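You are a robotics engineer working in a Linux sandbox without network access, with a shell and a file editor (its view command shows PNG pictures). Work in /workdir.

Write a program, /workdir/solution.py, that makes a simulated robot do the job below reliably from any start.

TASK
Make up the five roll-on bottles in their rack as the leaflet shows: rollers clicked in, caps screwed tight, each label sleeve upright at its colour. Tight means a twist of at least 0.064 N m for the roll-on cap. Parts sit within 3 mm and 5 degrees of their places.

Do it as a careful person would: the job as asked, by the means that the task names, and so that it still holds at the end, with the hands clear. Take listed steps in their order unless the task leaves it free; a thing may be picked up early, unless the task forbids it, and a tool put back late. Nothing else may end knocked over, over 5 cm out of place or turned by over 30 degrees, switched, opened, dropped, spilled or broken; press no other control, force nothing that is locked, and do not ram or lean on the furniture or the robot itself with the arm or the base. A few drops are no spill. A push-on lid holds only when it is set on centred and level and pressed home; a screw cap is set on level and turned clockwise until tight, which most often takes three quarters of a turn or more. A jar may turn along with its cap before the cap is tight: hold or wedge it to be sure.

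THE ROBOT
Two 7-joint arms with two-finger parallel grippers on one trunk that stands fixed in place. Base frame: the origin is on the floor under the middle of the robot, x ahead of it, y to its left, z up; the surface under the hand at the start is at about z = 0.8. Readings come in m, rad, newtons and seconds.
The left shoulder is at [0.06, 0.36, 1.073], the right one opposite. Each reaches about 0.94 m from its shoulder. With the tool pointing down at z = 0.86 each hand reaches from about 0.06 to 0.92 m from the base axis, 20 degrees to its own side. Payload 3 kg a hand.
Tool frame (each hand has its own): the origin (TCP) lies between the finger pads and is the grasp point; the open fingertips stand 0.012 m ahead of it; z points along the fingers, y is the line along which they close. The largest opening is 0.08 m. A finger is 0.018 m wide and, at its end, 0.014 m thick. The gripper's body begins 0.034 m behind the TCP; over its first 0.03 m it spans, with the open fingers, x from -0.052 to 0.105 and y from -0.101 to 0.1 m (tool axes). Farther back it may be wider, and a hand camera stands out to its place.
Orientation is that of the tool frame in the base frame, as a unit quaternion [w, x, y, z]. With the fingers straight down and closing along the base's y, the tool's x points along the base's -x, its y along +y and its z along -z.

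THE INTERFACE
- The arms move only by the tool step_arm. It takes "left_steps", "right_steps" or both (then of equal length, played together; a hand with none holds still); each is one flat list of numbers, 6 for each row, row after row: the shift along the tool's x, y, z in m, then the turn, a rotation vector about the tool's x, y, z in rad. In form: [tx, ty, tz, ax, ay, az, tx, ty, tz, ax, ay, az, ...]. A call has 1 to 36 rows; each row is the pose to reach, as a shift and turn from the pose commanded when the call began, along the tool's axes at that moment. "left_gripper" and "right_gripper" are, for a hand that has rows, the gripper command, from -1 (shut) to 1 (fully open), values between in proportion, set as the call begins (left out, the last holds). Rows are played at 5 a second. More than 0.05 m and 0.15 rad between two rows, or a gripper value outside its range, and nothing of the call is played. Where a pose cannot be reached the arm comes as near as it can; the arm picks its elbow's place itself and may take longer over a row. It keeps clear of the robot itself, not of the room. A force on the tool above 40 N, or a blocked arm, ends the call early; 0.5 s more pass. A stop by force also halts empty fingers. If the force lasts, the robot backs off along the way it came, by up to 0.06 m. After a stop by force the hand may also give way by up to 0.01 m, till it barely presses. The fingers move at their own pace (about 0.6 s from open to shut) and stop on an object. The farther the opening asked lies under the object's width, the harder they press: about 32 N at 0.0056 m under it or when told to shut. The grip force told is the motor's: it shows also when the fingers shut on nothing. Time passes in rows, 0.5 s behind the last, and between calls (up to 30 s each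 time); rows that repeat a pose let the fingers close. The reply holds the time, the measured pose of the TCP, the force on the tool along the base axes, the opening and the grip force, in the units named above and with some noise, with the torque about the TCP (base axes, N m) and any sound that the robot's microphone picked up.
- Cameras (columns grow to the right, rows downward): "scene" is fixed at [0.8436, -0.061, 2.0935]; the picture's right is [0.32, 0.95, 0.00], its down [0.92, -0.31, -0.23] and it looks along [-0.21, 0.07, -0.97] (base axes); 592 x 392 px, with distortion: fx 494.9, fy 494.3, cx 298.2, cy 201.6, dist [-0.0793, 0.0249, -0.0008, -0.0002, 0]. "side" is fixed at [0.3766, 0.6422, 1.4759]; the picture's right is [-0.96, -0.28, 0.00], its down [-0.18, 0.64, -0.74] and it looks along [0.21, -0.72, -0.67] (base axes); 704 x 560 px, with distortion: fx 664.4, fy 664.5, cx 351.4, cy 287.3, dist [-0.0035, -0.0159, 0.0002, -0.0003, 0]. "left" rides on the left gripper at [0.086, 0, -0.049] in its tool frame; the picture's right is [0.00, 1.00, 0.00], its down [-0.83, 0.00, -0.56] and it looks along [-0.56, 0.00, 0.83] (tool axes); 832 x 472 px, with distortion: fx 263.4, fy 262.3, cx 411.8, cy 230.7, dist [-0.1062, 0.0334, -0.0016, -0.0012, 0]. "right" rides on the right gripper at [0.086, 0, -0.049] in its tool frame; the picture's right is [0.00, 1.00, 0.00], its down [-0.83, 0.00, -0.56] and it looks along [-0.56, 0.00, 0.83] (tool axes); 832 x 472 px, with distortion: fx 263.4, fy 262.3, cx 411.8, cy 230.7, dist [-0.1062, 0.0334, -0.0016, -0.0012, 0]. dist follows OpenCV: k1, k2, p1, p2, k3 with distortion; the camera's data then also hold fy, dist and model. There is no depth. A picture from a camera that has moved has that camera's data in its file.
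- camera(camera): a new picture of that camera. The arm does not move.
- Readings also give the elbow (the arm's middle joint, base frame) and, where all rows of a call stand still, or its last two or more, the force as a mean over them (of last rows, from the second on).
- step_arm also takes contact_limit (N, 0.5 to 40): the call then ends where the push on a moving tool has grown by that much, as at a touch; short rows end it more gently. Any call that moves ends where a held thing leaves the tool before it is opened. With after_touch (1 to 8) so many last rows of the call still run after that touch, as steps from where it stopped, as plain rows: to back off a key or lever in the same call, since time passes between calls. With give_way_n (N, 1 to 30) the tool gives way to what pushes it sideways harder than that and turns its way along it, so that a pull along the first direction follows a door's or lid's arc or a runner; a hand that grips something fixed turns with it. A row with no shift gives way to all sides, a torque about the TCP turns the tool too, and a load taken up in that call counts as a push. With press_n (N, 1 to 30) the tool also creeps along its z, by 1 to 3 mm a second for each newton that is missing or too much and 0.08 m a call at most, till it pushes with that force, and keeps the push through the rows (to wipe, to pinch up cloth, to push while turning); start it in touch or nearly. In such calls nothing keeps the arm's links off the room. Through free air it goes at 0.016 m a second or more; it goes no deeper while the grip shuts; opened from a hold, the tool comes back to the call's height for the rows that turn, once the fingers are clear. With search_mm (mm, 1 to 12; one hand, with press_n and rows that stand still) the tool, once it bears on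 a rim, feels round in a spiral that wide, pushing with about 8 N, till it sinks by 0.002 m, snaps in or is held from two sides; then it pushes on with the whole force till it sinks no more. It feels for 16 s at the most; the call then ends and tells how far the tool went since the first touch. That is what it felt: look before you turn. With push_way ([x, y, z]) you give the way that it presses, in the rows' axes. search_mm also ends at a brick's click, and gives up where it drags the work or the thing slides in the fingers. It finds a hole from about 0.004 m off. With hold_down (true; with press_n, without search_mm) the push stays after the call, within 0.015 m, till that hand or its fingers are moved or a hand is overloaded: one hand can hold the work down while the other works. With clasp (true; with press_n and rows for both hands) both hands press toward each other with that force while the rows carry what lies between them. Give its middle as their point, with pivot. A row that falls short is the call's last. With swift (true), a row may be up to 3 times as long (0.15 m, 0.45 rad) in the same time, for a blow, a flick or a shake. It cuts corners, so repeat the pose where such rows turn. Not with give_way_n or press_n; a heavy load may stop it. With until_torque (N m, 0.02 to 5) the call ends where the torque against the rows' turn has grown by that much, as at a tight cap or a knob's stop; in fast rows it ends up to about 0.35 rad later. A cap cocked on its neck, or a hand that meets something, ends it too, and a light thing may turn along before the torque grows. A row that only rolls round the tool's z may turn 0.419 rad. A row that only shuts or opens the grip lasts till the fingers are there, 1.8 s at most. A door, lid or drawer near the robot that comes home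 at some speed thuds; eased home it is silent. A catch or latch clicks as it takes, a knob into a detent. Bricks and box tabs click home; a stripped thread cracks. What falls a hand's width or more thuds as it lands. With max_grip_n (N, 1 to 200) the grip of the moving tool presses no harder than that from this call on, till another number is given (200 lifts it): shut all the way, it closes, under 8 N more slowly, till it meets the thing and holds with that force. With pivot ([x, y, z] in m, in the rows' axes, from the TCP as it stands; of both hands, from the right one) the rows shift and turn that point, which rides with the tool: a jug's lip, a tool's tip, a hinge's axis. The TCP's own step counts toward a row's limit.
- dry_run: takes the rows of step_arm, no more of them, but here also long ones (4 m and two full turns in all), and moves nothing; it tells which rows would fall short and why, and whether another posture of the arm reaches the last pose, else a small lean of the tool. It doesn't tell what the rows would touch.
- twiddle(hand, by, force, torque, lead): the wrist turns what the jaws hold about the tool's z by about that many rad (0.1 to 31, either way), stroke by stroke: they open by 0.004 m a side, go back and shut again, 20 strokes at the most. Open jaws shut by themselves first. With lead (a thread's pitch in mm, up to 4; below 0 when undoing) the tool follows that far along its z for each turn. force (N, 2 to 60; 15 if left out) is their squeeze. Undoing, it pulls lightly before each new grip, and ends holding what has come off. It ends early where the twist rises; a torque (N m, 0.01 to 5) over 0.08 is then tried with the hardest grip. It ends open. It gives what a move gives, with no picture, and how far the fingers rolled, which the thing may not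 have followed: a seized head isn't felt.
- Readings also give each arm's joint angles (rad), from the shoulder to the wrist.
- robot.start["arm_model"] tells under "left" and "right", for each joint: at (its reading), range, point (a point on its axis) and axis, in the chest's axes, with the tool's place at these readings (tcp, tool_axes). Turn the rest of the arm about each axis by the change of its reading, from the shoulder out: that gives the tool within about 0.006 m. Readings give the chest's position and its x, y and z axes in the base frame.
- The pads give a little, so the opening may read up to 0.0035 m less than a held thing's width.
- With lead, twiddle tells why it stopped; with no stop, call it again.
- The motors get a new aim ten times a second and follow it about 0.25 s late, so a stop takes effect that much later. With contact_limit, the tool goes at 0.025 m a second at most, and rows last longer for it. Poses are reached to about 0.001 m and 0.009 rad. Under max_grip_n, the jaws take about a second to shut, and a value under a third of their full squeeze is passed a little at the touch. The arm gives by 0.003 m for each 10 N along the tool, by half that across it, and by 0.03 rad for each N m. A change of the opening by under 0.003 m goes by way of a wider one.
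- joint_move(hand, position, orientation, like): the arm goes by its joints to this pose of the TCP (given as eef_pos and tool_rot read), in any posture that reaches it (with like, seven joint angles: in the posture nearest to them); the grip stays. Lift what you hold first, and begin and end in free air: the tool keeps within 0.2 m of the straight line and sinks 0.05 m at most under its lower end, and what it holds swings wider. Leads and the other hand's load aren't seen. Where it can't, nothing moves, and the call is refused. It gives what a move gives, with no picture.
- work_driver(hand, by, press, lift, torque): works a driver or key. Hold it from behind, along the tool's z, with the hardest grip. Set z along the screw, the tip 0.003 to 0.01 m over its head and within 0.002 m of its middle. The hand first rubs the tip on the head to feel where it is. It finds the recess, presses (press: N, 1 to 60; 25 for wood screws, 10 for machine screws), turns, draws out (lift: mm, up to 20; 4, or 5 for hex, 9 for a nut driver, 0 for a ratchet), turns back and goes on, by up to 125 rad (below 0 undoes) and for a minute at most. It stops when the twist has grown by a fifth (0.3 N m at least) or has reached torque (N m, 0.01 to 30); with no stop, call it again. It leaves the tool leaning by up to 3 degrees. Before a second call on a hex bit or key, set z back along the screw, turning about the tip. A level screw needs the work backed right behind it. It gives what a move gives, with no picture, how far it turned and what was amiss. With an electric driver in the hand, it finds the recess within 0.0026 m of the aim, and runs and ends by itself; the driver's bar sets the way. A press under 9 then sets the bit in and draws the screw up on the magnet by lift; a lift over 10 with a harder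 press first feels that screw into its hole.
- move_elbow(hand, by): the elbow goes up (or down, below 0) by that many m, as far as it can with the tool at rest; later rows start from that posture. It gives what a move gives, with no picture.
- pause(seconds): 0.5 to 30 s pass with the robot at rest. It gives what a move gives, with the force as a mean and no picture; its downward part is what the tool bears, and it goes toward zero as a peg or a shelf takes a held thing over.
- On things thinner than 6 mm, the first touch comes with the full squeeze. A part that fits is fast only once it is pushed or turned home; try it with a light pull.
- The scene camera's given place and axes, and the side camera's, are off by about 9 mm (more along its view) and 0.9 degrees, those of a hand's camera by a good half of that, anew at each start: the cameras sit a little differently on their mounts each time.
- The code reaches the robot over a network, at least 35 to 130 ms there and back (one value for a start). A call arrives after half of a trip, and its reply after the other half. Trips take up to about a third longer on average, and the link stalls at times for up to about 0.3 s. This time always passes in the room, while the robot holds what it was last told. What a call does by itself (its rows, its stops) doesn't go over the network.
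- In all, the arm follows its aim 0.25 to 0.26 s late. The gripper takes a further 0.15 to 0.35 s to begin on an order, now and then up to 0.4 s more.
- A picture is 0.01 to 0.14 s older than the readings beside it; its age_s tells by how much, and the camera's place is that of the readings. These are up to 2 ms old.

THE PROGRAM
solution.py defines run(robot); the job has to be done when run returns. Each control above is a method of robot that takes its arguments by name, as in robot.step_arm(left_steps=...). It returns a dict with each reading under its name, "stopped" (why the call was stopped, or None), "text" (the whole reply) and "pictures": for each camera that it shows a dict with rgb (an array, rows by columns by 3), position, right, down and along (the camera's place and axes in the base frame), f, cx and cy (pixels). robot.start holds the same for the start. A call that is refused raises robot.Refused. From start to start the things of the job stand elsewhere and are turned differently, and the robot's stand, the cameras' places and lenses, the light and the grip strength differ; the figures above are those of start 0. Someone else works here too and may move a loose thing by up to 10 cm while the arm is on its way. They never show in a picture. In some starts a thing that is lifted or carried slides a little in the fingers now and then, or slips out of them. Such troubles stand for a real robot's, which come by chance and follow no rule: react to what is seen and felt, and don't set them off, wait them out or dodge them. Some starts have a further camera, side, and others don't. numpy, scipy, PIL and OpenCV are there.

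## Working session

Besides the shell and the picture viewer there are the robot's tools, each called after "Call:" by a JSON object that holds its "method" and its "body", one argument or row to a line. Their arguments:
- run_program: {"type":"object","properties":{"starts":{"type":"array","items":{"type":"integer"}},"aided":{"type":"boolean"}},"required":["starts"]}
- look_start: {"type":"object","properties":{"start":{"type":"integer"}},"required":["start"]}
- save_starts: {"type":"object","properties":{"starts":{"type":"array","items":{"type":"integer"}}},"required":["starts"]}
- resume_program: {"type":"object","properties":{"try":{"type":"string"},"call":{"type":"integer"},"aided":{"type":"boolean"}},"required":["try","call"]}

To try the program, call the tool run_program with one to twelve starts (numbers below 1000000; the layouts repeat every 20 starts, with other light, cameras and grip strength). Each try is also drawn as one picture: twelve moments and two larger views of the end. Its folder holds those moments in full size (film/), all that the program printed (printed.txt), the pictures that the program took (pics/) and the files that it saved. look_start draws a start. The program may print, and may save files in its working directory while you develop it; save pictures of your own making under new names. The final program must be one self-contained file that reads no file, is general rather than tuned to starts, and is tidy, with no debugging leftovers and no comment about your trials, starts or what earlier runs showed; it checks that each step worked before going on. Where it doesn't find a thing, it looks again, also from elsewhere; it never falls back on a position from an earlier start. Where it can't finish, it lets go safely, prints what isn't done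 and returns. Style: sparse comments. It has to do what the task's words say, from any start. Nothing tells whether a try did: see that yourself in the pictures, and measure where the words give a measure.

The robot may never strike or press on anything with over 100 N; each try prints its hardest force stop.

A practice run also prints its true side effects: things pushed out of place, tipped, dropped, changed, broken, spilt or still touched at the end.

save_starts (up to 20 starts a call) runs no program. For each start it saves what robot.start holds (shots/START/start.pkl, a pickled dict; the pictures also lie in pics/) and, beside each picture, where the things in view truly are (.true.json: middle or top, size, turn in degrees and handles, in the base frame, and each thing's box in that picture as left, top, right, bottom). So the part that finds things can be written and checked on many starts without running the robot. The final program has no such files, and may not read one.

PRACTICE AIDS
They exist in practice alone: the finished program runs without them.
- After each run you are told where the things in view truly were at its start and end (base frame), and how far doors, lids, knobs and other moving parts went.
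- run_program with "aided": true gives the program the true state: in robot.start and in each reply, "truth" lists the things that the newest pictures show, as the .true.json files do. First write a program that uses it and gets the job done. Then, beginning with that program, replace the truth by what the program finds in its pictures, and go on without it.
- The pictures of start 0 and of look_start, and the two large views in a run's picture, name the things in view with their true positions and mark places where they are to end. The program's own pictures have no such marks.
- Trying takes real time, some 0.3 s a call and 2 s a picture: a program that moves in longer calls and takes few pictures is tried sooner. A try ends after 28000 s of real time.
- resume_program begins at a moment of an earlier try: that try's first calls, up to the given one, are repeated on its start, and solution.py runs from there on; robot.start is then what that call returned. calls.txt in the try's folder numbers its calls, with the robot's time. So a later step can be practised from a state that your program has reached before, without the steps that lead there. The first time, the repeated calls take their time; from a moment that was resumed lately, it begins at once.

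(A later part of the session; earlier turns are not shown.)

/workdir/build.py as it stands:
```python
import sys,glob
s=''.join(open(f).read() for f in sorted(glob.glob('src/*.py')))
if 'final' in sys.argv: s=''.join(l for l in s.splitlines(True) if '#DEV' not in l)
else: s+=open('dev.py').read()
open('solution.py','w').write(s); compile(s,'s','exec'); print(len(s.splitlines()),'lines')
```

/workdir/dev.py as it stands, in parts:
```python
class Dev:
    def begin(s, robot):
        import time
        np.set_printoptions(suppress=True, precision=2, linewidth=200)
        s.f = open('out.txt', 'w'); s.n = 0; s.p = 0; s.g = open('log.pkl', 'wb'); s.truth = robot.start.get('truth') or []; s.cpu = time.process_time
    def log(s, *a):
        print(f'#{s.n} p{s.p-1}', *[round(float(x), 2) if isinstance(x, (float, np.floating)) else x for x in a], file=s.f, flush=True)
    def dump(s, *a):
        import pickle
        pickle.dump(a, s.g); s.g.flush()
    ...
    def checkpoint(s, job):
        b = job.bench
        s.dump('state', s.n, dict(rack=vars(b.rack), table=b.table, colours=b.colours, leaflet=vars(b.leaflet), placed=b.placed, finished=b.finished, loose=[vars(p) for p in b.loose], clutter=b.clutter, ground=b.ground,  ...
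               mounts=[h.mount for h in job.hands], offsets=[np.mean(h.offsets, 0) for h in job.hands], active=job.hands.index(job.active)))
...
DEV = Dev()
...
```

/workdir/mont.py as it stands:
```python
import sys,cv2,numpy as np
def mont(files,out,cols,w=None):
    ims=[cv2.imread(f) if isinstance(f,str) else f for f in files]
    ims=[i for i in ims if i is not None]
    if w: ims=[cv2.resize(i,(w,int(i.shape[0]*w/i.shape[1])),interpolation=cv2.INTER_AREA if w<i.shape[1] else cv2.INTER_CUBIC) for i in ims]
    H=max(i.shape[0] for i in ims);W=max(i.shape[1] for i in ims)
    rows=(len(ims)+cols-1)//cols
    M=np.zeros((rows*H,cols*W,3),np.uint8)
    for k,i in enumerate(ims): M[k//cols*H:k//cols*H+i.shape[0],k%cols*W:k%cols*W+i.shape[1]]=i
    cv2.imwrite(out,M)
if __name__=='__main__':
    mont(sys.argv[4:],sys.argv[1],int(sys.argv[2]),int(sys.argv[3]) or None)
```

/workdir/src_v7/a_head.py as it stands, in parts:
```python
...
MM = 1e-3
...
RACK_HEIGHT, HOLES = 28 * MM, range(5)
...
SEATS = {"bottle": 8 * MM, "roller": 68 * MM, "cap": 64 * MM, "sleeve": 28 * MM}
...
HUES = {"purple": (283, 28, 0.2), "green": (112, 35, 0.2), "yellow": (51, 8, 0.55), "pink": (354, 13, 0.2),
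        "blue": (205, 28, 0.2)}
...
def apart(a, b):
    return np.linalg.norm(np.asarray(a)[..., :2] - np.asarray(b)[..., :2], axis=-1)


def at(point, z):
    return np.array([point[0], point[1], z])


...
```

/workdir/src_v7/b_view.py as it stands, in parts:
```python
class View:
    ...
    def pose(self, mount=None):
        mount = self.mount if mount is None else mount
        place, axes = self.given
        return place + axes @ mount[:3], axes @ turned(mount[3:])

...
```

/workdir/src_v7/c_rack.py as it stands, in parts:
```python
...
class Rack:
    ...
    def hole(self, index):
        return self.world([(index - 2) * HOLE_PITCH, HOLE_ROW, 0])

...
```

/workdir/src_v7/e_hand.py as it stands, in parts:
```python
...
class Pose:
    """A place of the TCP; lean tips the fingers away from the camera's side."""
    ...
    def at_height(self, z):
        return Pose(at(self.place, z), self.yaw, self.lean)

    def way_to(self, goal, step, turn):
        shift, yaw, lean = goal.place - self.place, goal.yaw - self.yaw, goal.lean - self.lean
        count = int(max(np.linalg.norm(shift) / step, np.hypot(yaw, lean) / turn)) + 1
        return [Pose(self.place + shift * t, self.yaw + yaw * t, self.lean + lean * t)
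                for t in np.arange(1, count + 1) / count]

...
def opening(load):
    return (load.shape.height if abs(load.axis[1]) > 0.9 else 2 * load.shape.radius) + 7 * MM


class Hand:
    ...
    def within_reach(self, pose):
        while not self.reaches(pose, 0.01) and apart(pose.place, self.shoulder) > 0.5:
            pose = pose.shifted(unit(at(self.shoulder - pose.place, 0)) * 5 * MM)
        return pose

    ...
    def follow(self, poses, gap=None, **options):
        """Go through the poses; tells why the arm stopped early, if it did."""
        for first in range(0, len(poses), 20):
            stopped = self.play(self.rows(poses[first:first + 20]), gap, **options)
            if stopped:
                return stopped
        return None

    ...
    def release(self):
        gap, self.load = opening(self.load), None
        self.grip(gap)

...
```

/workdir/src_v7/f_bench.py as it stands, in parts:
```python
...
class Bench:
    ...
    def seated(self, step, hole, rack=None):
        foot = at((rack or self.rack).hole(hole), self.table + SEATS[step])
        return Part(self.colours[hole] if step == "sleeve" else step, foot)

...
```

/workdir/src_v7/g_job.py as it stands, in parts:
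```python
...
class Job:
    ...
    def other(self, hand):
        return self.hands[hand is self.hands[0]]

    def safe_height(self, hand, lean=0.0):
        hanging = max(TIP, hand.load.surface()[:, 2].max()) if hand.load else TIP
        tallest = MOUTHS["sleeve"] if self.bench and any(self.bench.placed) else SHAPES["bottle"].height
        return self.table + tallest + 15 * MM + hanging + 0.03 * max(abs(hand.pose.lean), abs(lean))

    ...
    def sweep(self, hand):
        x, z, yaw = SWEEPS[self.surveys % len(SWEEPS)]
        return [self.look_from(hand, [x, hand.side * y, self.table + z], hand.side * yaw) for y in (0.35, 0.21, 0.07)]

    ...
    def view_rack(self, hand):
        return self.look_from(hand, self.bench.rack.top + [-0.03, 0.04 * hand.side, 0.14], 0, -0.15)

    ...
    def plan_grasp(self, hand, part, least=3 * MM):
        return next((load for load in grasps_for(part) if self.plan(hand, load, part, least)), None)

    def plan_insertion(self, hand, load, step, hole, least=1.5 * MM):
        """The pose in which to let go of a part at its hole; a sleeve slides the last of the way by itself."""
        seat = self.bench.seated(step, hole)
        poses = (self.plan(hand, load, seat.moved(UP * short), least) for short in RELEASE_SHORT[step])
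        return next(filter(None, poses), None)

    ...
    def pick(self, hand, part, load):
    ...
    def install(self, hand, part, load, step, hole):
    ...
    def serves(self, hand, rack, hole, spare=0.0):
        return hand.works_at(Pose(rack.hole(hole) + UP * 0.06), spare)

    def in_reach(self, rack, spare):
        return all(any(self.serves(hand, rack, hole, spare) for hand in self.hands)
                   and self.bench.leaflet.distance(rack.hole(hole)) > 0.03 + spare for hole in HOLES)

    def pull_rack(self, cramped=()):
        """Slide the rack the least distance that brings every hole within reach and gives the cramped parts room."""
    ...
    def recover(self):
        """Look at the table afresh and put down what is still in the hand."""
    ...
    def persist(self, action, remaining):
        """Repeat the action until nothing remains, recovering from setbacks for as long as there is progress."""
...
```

View /workdir/tmp/ends.png

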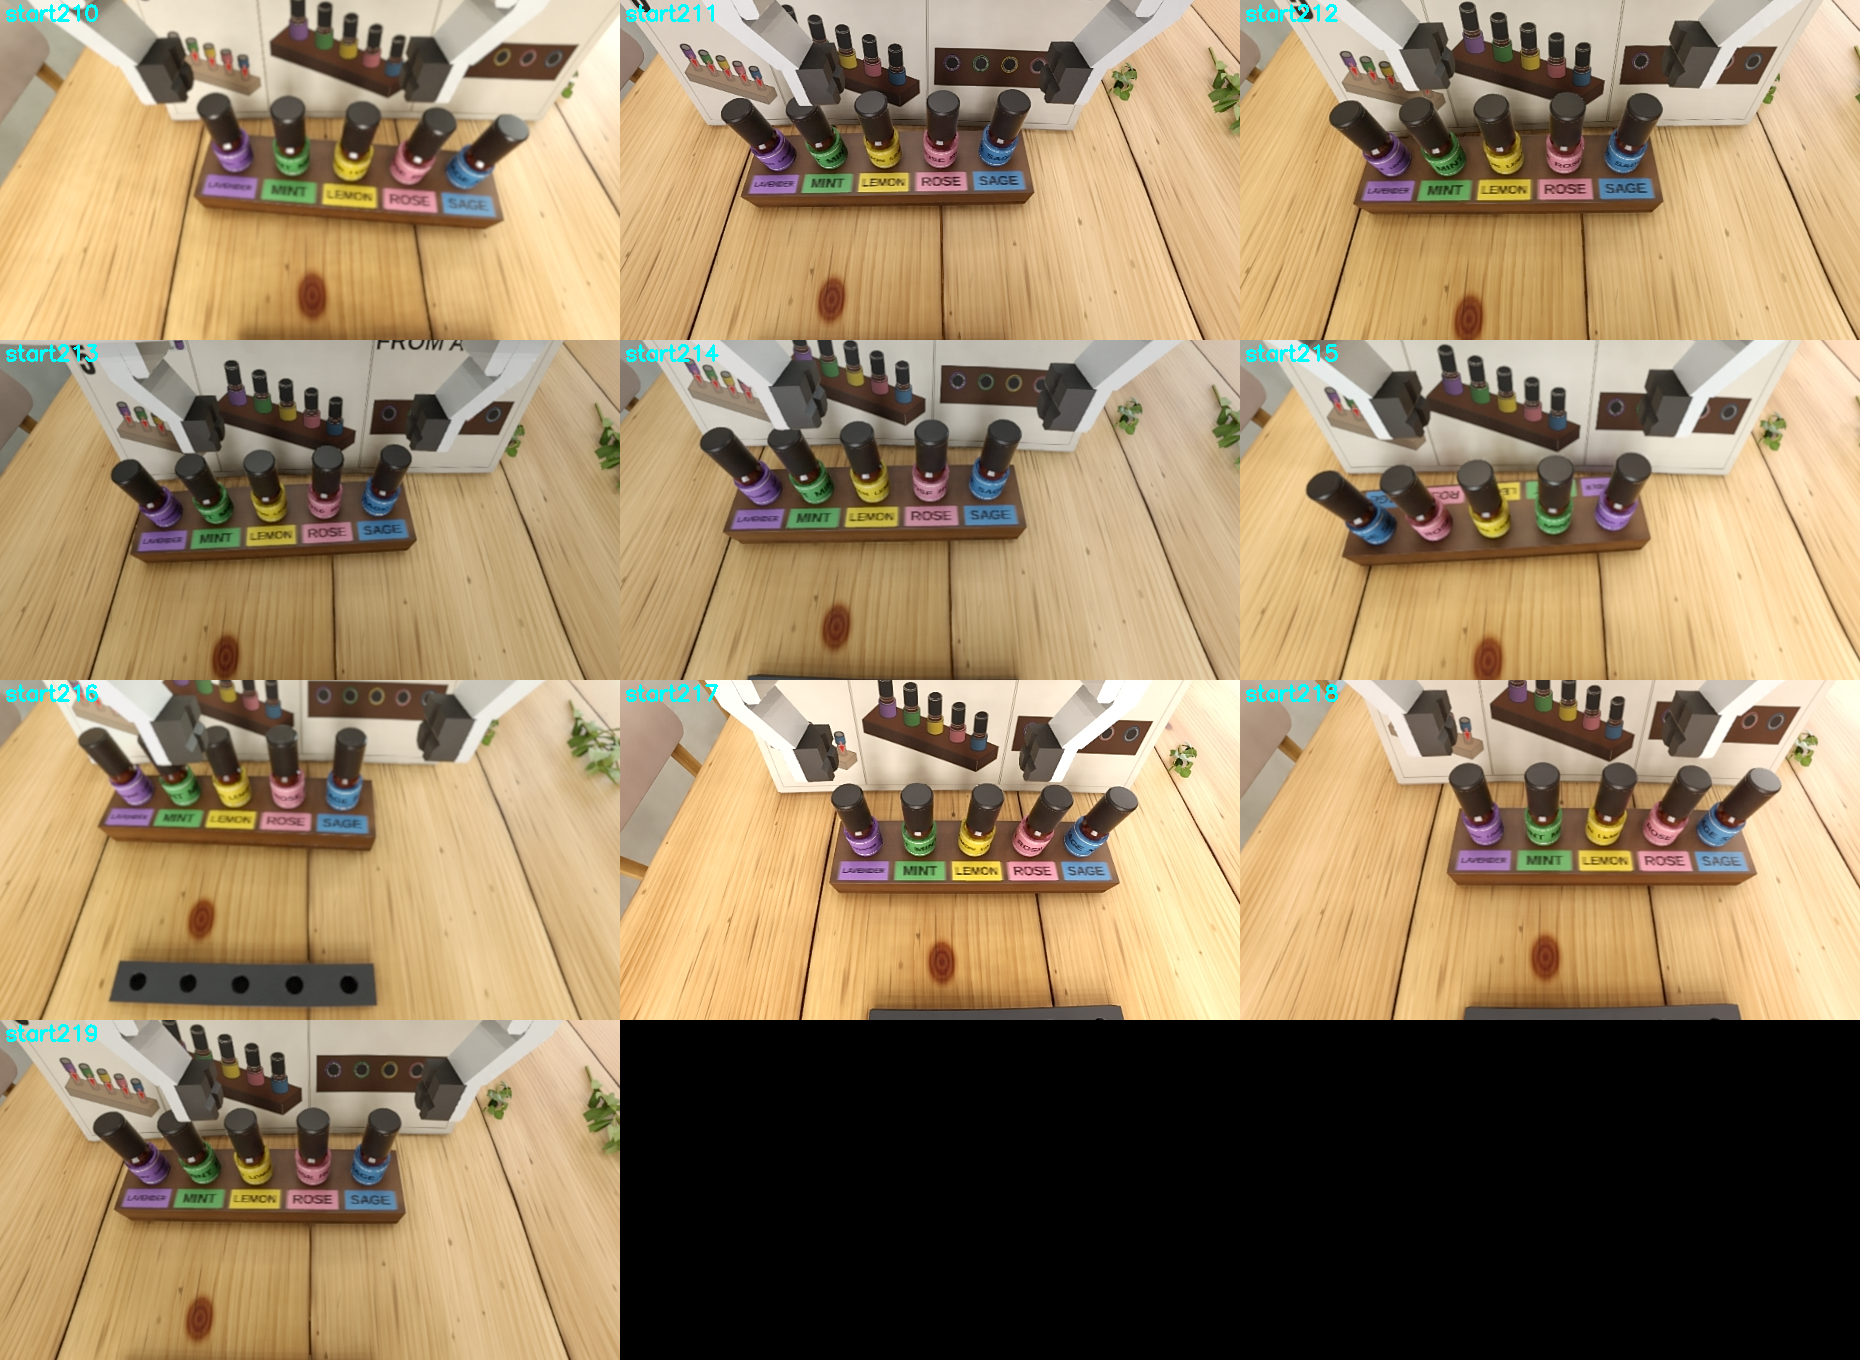

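```bash
cd /workdir && cat t_lost.py; echo ------; cat t_fallen.py; echo ------; cat tmp/e3.py; echo ------; cat exp.py; echo -----; cat dev.py; du -sh runs; df -h . | tail -1
```

```text
exec(open('ds.py').read())
import sys
DEV.quiet=True
def surveys(run):
    P,S=runlog(run)
    ends=sorted({(n,p) for n,p,w,a in events(run,'found')})
    return P,S,[(n,P[p-7:p+1]) for n,p in ends if p>22]
if len(sys.argv)>1:
  for arg in sys.argv[1:]:
    run,k=arg.split(':');P,S,U=surveys(run)
    for n,V in U[-int(k):]:
        b=state_at(S,n);before=b.missing();got=[];DEV.log=lambda *a: got.append(a);t0=time.time()
        b.find_rack(V);b.find_parts(V,True)
        print(run,n,'before',before,'after',b.missing(),'%.0fs'%(time.time()-t0),[(p.kind,(p.middle*1e3).round(),p.axis.round(1),b.inset([p.middle]).round(3),max(round(float(g[-1]),2) for g in got if g[0]=='found' and apart(g[2]*MM,p.middle)<.04 and g[1]==p.kind)) for p in b.loose if not p.standing],flush=True)
        for v in V: v.maps={}
------
exec(open('ds.py').read())
DEV.quiet=True
def truth_parts(T):
    out=[]
    for t in T:
        k=kind_of(t['name'])
        if k:
            y=np.radians(t['yaw']);out.append((k,np.array(t['centre']),t['tilt'],y))
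    return out
import sys
for s in sys.argv[1:]:
    run=f'022_start{s}';P,S=runlog(run);T=truth_parts(pickle.load(open(f'runs/{run}/truth.pkl','rb')))
    prints={w[0]:lettering(P[p+1],Part(w[0],a[0]*MM)) for n,p,w,a in events(run,'sight') if w[0] in HUES}
    for k in range(3):
        b=bench_of(S[-1][1]);b.prints=prints;V=P[len(P)-24+8*k:][:8];t0=time.time()
        ok=b.find_rack(V);got=[]
        DEV.log=lambda *a: got.append(a)
        b.find_parts(V,True)
        print(s,k,ok,'missing',b.missing(),'%.0fs'%(time.time()-t0))
        for p in b.loose:
            if not p.standing or p.foot[2]>b.table+MM:
                t=min([t for t in T if t[0]==p.kind],key=lambda t:np.linalg.norm(t[1]-p.middle))
                m=[g[-1] for g in got if g[0]=='found' and g[1]==p.kind and np.linalg.norm(Part(p.kind,g[2]*MM,g[3]).middle-p.middle)<1e-4][-1]
                print('    ',p.kind,(p.middle*1e3).round(),'err',((p.middle-t[1])*1e3).round(),'head %.0f'%np.degrees(np.arctan2(p.axis[1],p.axis[0])),t[2],'m %.2f'%m)
        for t in T:
            for p in b.loose:
                if p.standing and t[2]>3 and p.kind==t[0] and apart(p.middle,t[1])<.015: print('     WRONG standing',p.kind,p.foot)
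        for v in V: v.maps={}
------

def run(robot):
    DEV.begin(robot)
    rng = np.random.default_rng(int(abs(robot.start['left_eef_pos'][1]) * 1e6) + int(robot.start['pictures']['left']['f'] * 100))
    when = {s: int(rng.integers(0, 5)) for s in SEATS}; count = Counter(); pending = []
    insert, follow = Job.insert, Hand.follow
    def my_insert(self, hand, step, hole):
        if count[step] == when[step]: pending.append(1)
        count[step] += 1
        return insert(self, hand, step, hole)
    def my_follow(self, poses, gap=None, **o):
        if pending and self.load and len(poses) > 5:
            pending.clear(); k = int(rng.integers(1, len(poses) - 4))
            follow(self, poses[:k]); load = self.load
            DEV.log('DROP', load.kind, self.place * 1e3)
            follow(self, poses[k:], opening(load))
            self.grip(0)
        return follow(self, poses, gap, **o)
    Job.insert, Hand.follow = my_insert, my_follow
    Job(robot).work()
------
# usage: python exp.py file.py [run call] -> solution.py = dev build + STATE (last checkpoint at or before call) + file (redefines run; job=restore(robot,STATE))
import sys,glob,pickle
s=''.join(open(f).read() for f in sorted(glob.glob('src/*.py')))+open('dev.py').read()+'\n'
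if len(sys.argv)>2:
    f=open(f'runs/{sys.argv[2]}/log.pkl','rb');st=None
    while f.peek():
        r=pickle.load(f)
        if r[0]=='state' and r[1]<=int(sys.argv[3]): st=r
    print('state of call',st[1]);s+=f'import pickle\nSTATE=pickle.loads({pickle.dumps(st[2])!r})\n'
s+=open(sys.argv[1]).read()
open('solution.py','w').write(s); compile(s,'s','exec')
-----


class Dev:
    def begin(s, robot):
        import time
        np.set_printoptions(suppress=True, precision=2, linewidth=200)
        s.f = open('out.txt', 'w'); s.n = 0; s.p = 0; s.g = open('log.pkl', 'wb'); s.truth = robot.start.get('truth') or []; s.cpu = time.process_time
    def log(s, *a):
        print(f'#{s.n} p{s.p-1}', *[round(float(x), 2) if isinstance(x, (float, np.floating)) else x for x in a], file=s.f, flush=True)
    def dump(s, *a):
        import pickle
        pickle.dump(a, s.g); s.g.flush()
    def picture(s, hand, pic):
        s.n += 1; s.p += 1
        s.dump('pic', s.n, hand.name, {**pic, 'rgb': None}, np.mean(hand.offsets, 0), hand.mount.copy(), hand.gap, hand.place, hand.axes, hand.load and vars(hand.load))
    def checkpoint(s, job):
        b = job.bench
        s.dump('state', s.n, dict(rack=vars(b.rack), table=b.table, colours=b.colours, leaflet=vars(b.leaflet), placed=b.placed, finished=b.finished, loose=[vars(p) for p in b.loose], clutter=b.clutter, ground=b.ground, prints=b.prints,
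               mounts=[h.mount for h in job.hands], offsets=[np.mean(h.offsets, 0) for h in job.hands], active=job.hands.index(job.active)))
    def call(s, hand, d, o):
        s.n += 1; P = hand.pose; T = d.get('truth') or []
        near = lambda t: np.hypot(*(np.array(t['centre']) - P.place)[:2]) < .02 and 'rack' not in t['name']
        tr = ['%s%s y%d t%d' % (t['name'][-4:], np.round((t['centre'] - P.place) * 1e3).astype(int), t['yaw'], t['tilt']) for t in T if near(t)]
        tr += ['MOVED %s%s y%d t%d' % (t['name'], t['centre'], t['yaw'], t['tilt']) for t in T if not near(t) and not any(u['name'] == t['name'] and np.linalg.norm(np.subtract(u['centre'], t['centre'])) < .0025 for u in s.truth)]
        s.truth = s.truth + [t for t in T if t not in s.truth and not near(t)] + [t for t in T if near(t) and hand.load is None and t not in s.truth]
        ex = [l[:230].replace("the force on the tool changed by as much as was asked; the commanded pose now lies on the row's line, as far along as the tool got", 'CONTACT') for l in d['text'].split('\n') if not l.startswith(('time', 'left_', 'right_', 'chest', 'left joints', 'right joints'))]
        print(f'   {s.n} t{d["time"]:.0f}', hand.name[0], np.round(P.place * 1e3, 1), '%.2f %.2f' % (P.yaw, P.lean), 'F', hand.force, 'T', d[hand.name + '_torque'][2], 'g%.1f' % (hand.gap * 1e3),
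              *[f'{k[:5]}={v}' for k, v in o.items() if not k.startswith(hand.name)], *ex, *tr, file=s.f, flush=True)


DEV = Dev()


def restore(robot, state):
    job = Job(robot); b = job.bench = Bench.__new__(Bench)
    b.rack = Rack(**state['rack']); b.leaflet = Leaflet(**state['leaflet']); b.loose = [Part(**p) for p in state['loose']]; b.bumps = []; b.prints = state.get('prints', {})
    for k in ('table', 'colours', 'clutter', 'ground'): setattr(b, k, state[k])
    b.placed = state.get('placed', state.get('done')); b.finished = state.get('finished', {(s, h) for h in range(5) for s in b.placed[h]})
    for h, m, o in zip(job.hands, state['mounts'], state['offsets']): h.mount = m; h.offsets = [o] * 20
    job.active = job.hands[state['active']]
    return job
6.3G	runs
/dev/vda        252G  7.8G   74G  10% /
```

```bash
cd /workdir && grep -l "not in the fingers" runs/*/printed.txt runs/*/out.txt 2>/dev/null | sed 's#runs/##; s#/.*##' | sort -u | tr '\n' ' '; echo; cat ds.py; cat ed.py
```

```text
020_start28 020_start44 023_start22 023_start27 023_start28 023_start33 023_start37 023_start39 023_start45 023_start64 024_start209 028_start74 031_start41 032_start86 033_start214 
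import glob,pickle,time
exec(''.join(open(f).read() for f in sorted(glob.glob('src/[a-g]_*.py'))))
from mont import mont
np.set_printoptions(suppress=True,precision=2,linewidth=170)
cals=pickle.load(open('tmp/cals.pkl','rb'))
def kind_of(n): return 'bottle' if n.endswith('bottle') else 'roller' if 'insert' in n else 'cap' if 'cap' in n else n.split()[0] if 'sleeve' in n else None
def load(s):
    f=f'runs/013_start{s}/log.pkl';L=pickle.load(open(f,'rb'));V={}
    for h in ('left','right'):
        off,m,top,yaw=cals[f,h]; V[h]=[View(l[1],off,m,.08) for l in L if l[0]==h]
    T={tuple(t['centre']):kind_of(t['name']) for l in L for t in l[3] if kind_of(t['name'])}
    return V,Rack(top,yaw),[(k,at(c,.8)) for c,k in T.items()]
STARTS=(101,103,106,108,112,115,116,118)
def start0(run):
    L=pickle.load(open(glob.glob(f'runs/{run}*/log.pkl')[0],'rb'))
    try: off,m=pickle.load(open('tmp/cal_s0.pkl','rb'))
    except FileNotFoundError:
        S=[l for l in pickle.load(open(glob.glob('runs/005*/log.pkl')[0],'rb')) if l[0]=='left'];m=np.zeros(6)
        off=np.mean([l[2][0]+l[2][1]@CAMERA_PLACE-l[1]['position'] for l in S],0)
        print(calibrate([View(l[1],off,m,.08) for l in S],Rack(np.array([.71,.001,.828]),np.radians(-95))));pickle.dump((off,m),open('tmp/cal_s0.pkl','wb'))
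    return [(View(l[1],off,m,.08),l[2]) for l in L]
def overlay(v,p,size=360,text='',half=None):
    pts=v.project(p.contour(v.eye)[0]);c=v.project(p.middle);h=half or max(abs(pts-c).max()*1.2,10);z=size/2/h
    A=np.array([[-z,0,size/2+c[0]*z],[0,-z,size/2+c[1]*z]])
    im=cv2.warpAffine(v.rgb[...,::-1],A,(size,size),flags=cv2.INTER_CUBIC);im=(255*(im/255)**.7).astype(np.uint8)
    for q in pts@A[:,:2].T+A[:,2]: cv2.circle(im,tuple((q*16).astype(int)),22,(0,255,0),-1,cv2.LINE_AA,4)
    cv2.putText(im,text,(3,15),0,.5,(255,255,0),1);return im
class _D:
    quiet=False
    def log(s,*a):
        if not s.quiet: print(*[round(float(x), 2) if isinstance(x, (float, np.floating)) else x for x in a])
DEV=_D()
def runlog(run):
    d=glob.glob(f'runs/{run}')[0];f=open(d+'/log.pkl','rb');P=[];S=[]
    files=[x for x in sorted(glob.glob(d+'/pics/*.png'),key=lambda x:int(x.split('/')[-1].split('_')[0])) if '/000_' not in x]
    while True:
        try: r=pickle.load(f)
        except EOFError: break
        if r[0]=='pic':
            _,n,h,pic,off,m,gap,pl,ax,load=r
            if len(P)>=len(files): continue
            v=View({**pic,'rgb':cv2.imread(files[len(P)])[...,::-1]},off,m,gap);v.n=n;v.hand=h;v.place=pl;v.axes=ax;v.load=load and Part(**load)
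            v.held=load and Part(v.load.kind,pl+ax@v.load.foot,ax@v.load.axis);P.append(v)
        else: S.append(r[1:])
    for v in P: v.mount=[u for u in P if u.hand==v.hand][-1].mount
    return P,S
def bench_of(s):
    b=Bench.__new__(Bench);b.rack=Rack(**s['rack']);b.leaflet=Leaflet(**s['leaflet']);b.loose=[Part(**p) for p in s['loose']]
    for k in('table','colours','placed','finished','clutter','ground'): setattr(b,k,s.get(k,s.get('done')))
    b.bumps=[];b.prints=s.get('prints',{});return b
def up(v): return cv2.rotate(v.rgb[...,::-1].copy(),cv2.ROTATE_180)

def events(run,word):
    import re
    for l in open(glob.glob(f'runs/{run}')[0]+'/out.txt'):
        w=l.split()
        if l[0]=='#' and w[2]==word: yield int(w[0][1:]),int(w[1][1:]),w[3:],[np.array(a.split(),float) for a in re.findall(r'\[([-\d. e]+)\]',l)]
def state_at(S,n): return bench_of([s for k,s in S if k<n][-1])
class FakeRobot:
    start=pickle.load(open(glob.glob('shots/*/start.pkl')[0],'rb'))
def job_of(b):
    j=Job(FakeRobot());j.bench=b;return j
def sub(f,*pairs):
    import glob
    f=glob.glob('/workdir/src/'+f+'_*')[0] if len(f)==1 else f
    s=open(f).read()
    for a,b in pairs:
        assert a in s,a
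        s=s.replace(a,b)
    open(f,'w').write(s)

def cut(f,a,b,new):
    import glob
    f=glob.glob('/workdir/src/'+f+'_*')[0]
    s=open(f).read(); i=s.index(a); j=s.index(b,i) if b else len(s)
    open(f,'w').write(s[:i]+new+s[j:])
```

```bash
cd /workdir && cat tmp/q.py; grep -n "DEV" src/*.py | cut -c1-190; grep -n "DROP\|Setback" runs/023_start{39,64,28}/out.txt runs/032_start86/out.txt | cut -c1-170 | head -60
```

```text
import sys
sys.argv=sys.argv[:1]
exec(open('t_lost.py').read())
ims=[]
for run,p in (('023_start39',resting('bottle',np.array([.652,.123,.8002]),np.array([-np.cos(.16),-np.sin(.16),0]))),('023_start64',None),('032_start86',resting('roller',np.array([.768,.416,.8002]),np.array([1.,.05,0])))):
    P,S,U=surveys(run)
    for n,V in U[-3:]:
        b=state_at(S,n);b.find_rack(V)
        if p is None:
            c=[locate(nearest(V,b.rack.top,4),Part('cap',b.rack.world([x,-.02,0])),b.parts()) for x in (-.02,-.01,0,.01)];p=max(c,key=lambda c:c[1])[0]
        f,m=locate(nearest(V,p.foot,4),p,b.parts())
        sh=p.shape;tall=sh.height if p.standing else 2*sh.radius
        print(run,n,(f.middle*1e3).round(),'m %.2f'%m,'colour all',np.round(colour_match(V,f),2),'w others',np.round(colour_match(V,f,b.parts()),2),'near',np.round(colour_match(nearest(V,p.foot,4),f,b.parts()),2),'likely',mean_likeness(V,p.kind,at(f.middle,f.middle[2]-tall/2)[None,None]+[[-0.7*sh.radius,0,z*tall] for z in (.3,.8)],b.parts()),len(b.clutter))
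        ims+=[overlay(v,f,230,half=50) for v in nearest(V,p.foot,2)]
mont(ims,'tmp/w.png',6,230)
src/e_hand.py:62:        self.force = np.array(reply[f"{self.name}_contact_force"])  #DEV
src/e_hand.py:110:        DEV.call(self, reply, options)  #DEV
src/e_hand.py:161:        DEV.log('held', found.kind, slide * 1e3, match, self.gap * 1e3)  #DEV
src/e_hand.py:177:        DEV.picture(self, picture)  #DEV
src/f_bench.py:92:        DEV.log('rack', rack and (rack.top - self.rack.top) * 1e3, rack and np.degrees(rack.yaw - self.rack.yaw))  #DEV
src/f_bench.py:100:                DEV.log('LEFT RACK', hole, steps)  #DEV
src/f_bench.py:104:                    DEV.log('FELL IN', hole, step)  #DEV
src/f_bench.py:153:                DEV.log('found', part.kind, part.foot * 1e3, part.axis, least, match)  #DEV
src/f_bench.py:178:                    DEV.log('GONE', part.kind, part.foot * 1e3)  #DEV
src/g_job.py:71:        DEV.log('rack height', (hand.place[2] - TIP) * 1e3)  #DEV
src/g_job.py:91:            DEV.log('calibrated', hand.name, hand.mount * 1e3, rack and rack.top * 1e3, rack and np.degrees(rack.yaw))  #DEV
src/g_job.py:96:        DEV.log('leaflet', (self.bench.leaflet.foot - rack.top) * 1e3, self.bench.leaflet.yaw)  #DEV
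src/g_job.py:157:        DEV.log('sight', part.kind, found.foot * 1e3, (found.foot - part.foot) * 1e3, match)  #DEV
src/g_job.py:183:        DEV.log('between', part.kind, match)  #DEV
src/g_job.py:195:        DEV.log('load', hand.load.foot * 1e3, load.axis, hand.gap * 1e3)  #DEV
src/g_job.py:210:        DEV.log('INSPECT', hand.load.foot * 1e3, hand.load.axis, hand.pose.to_tool(found).foot * 1e3, hand.pose.to_tool(found).axis, slid[1], swung[1])  #DEV
src/g_job.py:243:        DEV.log('RELAY', hand.name, part.kind, part.foot * 1e3, goal.foot * 1e3)  #DEV
src/g_job.py:275:                DEV.log('short', (hand.carried.foot[2] - bottom[2]) * 1e3)  #DEV
src/g_job.py:288:        DEV.log('proud', seat.kind, (hand.place[2] - home.place[2]) * 1e3)  #DEV
src/g_job.py:324:            DEV.log('stroke', total, hand.place * 1e3, stopped)  #DEV
src/g_job.py:341:        DEV.log('FREED', hand.place * 1e3, hand.force)  #DEV
src/g_job.py:381:        DEV.log('seated', step, hole, match)  #DEV
src/g_job.py:387:        DEV.log('INSTALL', hand.name, step, hole, part.foot * 1e3, load.axis)  #DEV
src/g_job.py:409:        DEV.log('PULL', (goal.top - bench.rack.top) * 1e3)  #DEV
src/g_job.py:489:        DEV.checkpoint(self)  #DEV
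src/g_job.py:522:                DEV.log('SETBACK', setback)  #DEV
src/g_job.py:552:    DEV.begin(robot)  #DEV
runs/023_start39/out.txt:103:#80 p25 DROP bottle [681.3 250.3 958.2]
runs/023_start64/out.txt:263:#205 p52 DROP bottle [698.3 -11.9 958.5]
runs/023_start64/out.txt:332:#256 p66 DROP roller [783.5 264.5 931.9]
runs/023_start64/out.txt:526:#405 p96 DROP cap [727.9  47.1 933.3]
runs/023_start28/out.txt:72:#58 p20 DROP bottle [763.6 227.1 929.8]
```

```bash
cd /workdir && sed -n 40,130p runs/033_start214/calls.txt | cut -c1-110 | tr '\n' '|' | cut -c1-3500
```

```text
40 92.1 s camera|41 93.6 s step_arm|42 94.6 s step_arm|43 97.4 s step_arm|44 97.4 s camera|45 98.5 s step_arm|46 99.5 s step_arm|47 100.5 s step_arm|48 101.5 s step_arm|49 103.2 s step_arm|50 105.2 s step_arm|51 107.1 s step_arm|52 107.2 s camera|53 109.2 s step_arm|54 109.3 s camera|55 112.0 s step_arm|56 112.1 s camera|57 114.8 s step_arm|58 114.9 s camera|59 118.1 s step_arm|60 120.8 s step_arm|61 120.9 s camera|62 123.1 s step_arm|63 124.0 s step_arm|64 124.1 s camera|65 126.1 s step_arm|66 126.2 s camera|67 128.2 s step_arm|68 129.2 s step_arm|69 129.2 s camera|70 142.7 s step_arm|71 145.4 s step_arm|72 145.5 s camera|73 147.0 s step_arm|74 148.0 s step_arm|75 150.8 s step_arm|76 150.8 s camera|77 151.9 s step_arm|78 152.9 s step_arm|79 154.7 s step_arm|80 158.8 s step_arm|81 161.0 s step_arm|82 161.1 s camera|83 163.0 s step_arm|84 163.9 s step_arm|85 164.9 s step_arm|86 165.9 s step_arm|87 167.0 s step_arm|88 169.6 s step_arm|89 171.2 s step_arm|90 172.7 s step_arm|91 172.8 s camera|92 175.3 s step_arm|93 175.4 s camera|94 177.0 s step_arm|95 178.0 s step_arm|96 180.6 s step_arm|97 180.7 s camera|98 181.8 s step_arm|99 182.8 s step_arm|100 185.3 s step_arm|101 188.3 s step_arm|102 191.5 s step_arm|103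 191.5 s camera|104 193.7 s step_arm|105 194.6 s step_arm|106 197.3 s step_arm|107 199.1 s step_arm|108 201.6 s step_arm|109 201.7 s camera|110 204.9 s step_arm|111 205.0 s camera|112 206.6 s step_arm|113 207.6 s step_arm|114 210.3 s step_arm|115 210.4 s camera|116 211.5 s step_arm|117 212.5 s step_arm|118 213.5 s step_arm|119 214.4 s step_arm|120 215.4 s step_arm|121 217.2 s step_arm|122 221.2 s step_arm|123 224.4 s step_arm|124 224.4 s camera|125 226.5 s step_arm|126 227.5 s step_arm|127 228.4 s step_arm|128 229.4 s step_arm|129 230.4 s step_arm|130 231.4 s step_arm|
```

```bash
cd /workdir && cat > tmp/e8.py <<'EOF'

def run(robot):
    DEV.begin(robot)
    rng = np.random.default_rng(int(abs(robot.start['left_eef_pos'][1]) * 1e6) + int(robot.start['pictures']['left']['f'] * 100))
    job = Job(robot)
    job.persist(job.get_bearings, lambda: job.bench is None)
    b = job.bench
    def truth():
        return robot.camera(camera='scene')['truth']
    for _ in range(6):
        try:
            if b.in_reach(b.rack, 6 * MM): break
            job.pull_rack()
        except Setback as e:
            DEV.log('SETBACK', e)
            with suppress(Setback): job.recover()
    listed = [np.array(t['centre']) for t in robot.start['truth']]
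    dropped = Counter(); install = Job.install
    quota = dict(bottle=2, roller=3, cap=2, sleeve=3)
    b.disturbed = lambda *a: False
    def drop(hand, part, load, step, hole):
        job.pick(hand, part, load)
        goal = Pose(at(b.rack.hole(hole), job.safe_height(hand)))
        goal = hand.within_reach(goal)
        poses = [hand.pose]
        for g in (hand.pose.at_height(job.safe_height(hand)), goal):
            poses += poses[-1].way_to(g, 0.025, 0.13) + [g]
        poses = poses[1:]
        k = int(rng.integers(2, max(3, len(poses) - 3)))
        hand.follow(poses[:k]); DEV.log('DROP', load.kind, hand.place * 1e3)
        hand.load = None
        hand.follow(poses[k:] + [goal] * 3, opening(load))
    for step in SEATS:
        parts = [p for p in b.loose if p.kind == step or (step == 'sleeve' and p.kind in HUES)]
        rng.shuffle(parts)
        doomed = [p for p in parts if min(apart(c, p.foot) for c in listed) < 4 * MM][:quota[step]]
        for part in [p for p in parts if p not in doomed] + doomed:
            try:
                k = list(SEATS).index(step)
                holes = [h for h in HOLES if step not in b.placed[h] and b.seated(step, h).kind == part.kind]
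                rng.shuffle(holes)
                ways = [(hand, load) for hand in sorted(job.hands, key=lambda h: apart(h.shoulder, part.foot)) if (load := job.plan_grasp(hand, part))]
                if not ways: continue
                hand, load = ways[0]
                if part in doomed:
                    drop(hand, part, load, step, holes[0])
                else:
                    ok = [(h, hand, load) for h in holes for hand, load in ways if (k == 0 or b.placed[h]) and job.serves(hand, b.rack, h) and job.plan_insertion(hand, load, step, h, 3 * MM)]
                    if ok: job.install(ok[0][1], part, ok[0][2], step, ok[0][0])
            except (Setback, ValueError) as e:
                DEV.log('SETBACK', e)
                if job.active.load: job.active.release()
        DEV.checkpoint(job)
        for _ in range(3):
            job.surveys += 1
            with suppress(Setback):
                for hand in [job.active, job.other(job.active)]:
                    job.sweep(hand); job.view_rack(hand)
                DEV.log('SURVEYED', step)
        T = robot.camera(camera='scene')['truth']
        import pickle
        pickle.dump(T, open(f'truth_{step}.pkl', 'wb'))
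EOF
python exp.py tmp/e8.py; ls runs/032_start86/pics | head -12; ls runs/022_start22; python -c "
import pickle;T=pickle.load(open('runs/022_start22/truth.pkl','rb'));print(len(T));print(T[1])"; tail -25 tmp/e2.py
```

```text
000_left.json
000_left.png
000_right.json
000_right.png
000_scene.json
000_scene.png
000_side.json
000_side.png
003_left.json
003_left.png
006_left.json
006_left.png
calls.txt
film
film.png
log.pkl
out.txt
pics
printed.txt
solution.py
truth.pkl
16
{'name': 'roll-on bottle', 'centre': [0.664, -0.02, 0.812], 'size': [0.024, 0.024, 0.068], 'yaw': -129.0, 'tilt': 90, 'foot_top_z': [0.795, 0.829]}
                hand = job.hands[int(p.foot[1] < 0)]
                load = job.plan_grasp(hand, p)
                if load: break
        else: continue
        try:
            job.just_surveyed = True
            job.pick(hand, p, load)
            top = hand.pose.at_height(job.safe_height(hand)); goal = Pose(at(b.rack.hole(2 - hand.side), top.place[2]))
            poses = hand.pose.way_to(top, .025, .13) + top.way_to(goal, .025, .13) + [goal] * 4
            k = int(rng.integers(1, len(poses) - 5))
            hand.follow(poses[:k]); hand.load = None
            DEV.log('DROP', p.kind, p.foot * 1e3, hand.place * 1e3)
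            hand.follow(poses[k:], opening(p.kind))
            hand.play(np.zeros((10, 6)))
            hand.play(np.zeros((10, 6)))
        except Setback as e:
            DEV.log('SETBACK', e)
    for k in range(3):
        job.surveys += 1
        for hand in [job.active, job.other(job.active)]:
            job.sweep(hand); job.view_rack(hand)
    job.withdraw()
    T = robot.camera(camera='scene')['truth']
    import pickle; pickle.dump(T, open('truth.pkl', 'wb'))
    DEV.checkpoint(job)
```

```bash
cd /workdir && sed -i "s#if '/000_' not in x\]#if '/000_' not in x and '_scene' not in x]#" ds.py && grep -n "_scene" ds.py
```

```text
35:    files=[x for x in sorted(glob.glob(d+'/pics/*.png'),key=lambda x:int(x.split('/')[-1].split('_')[0])) if '/000_' not in x and '_scene' not in x]
```

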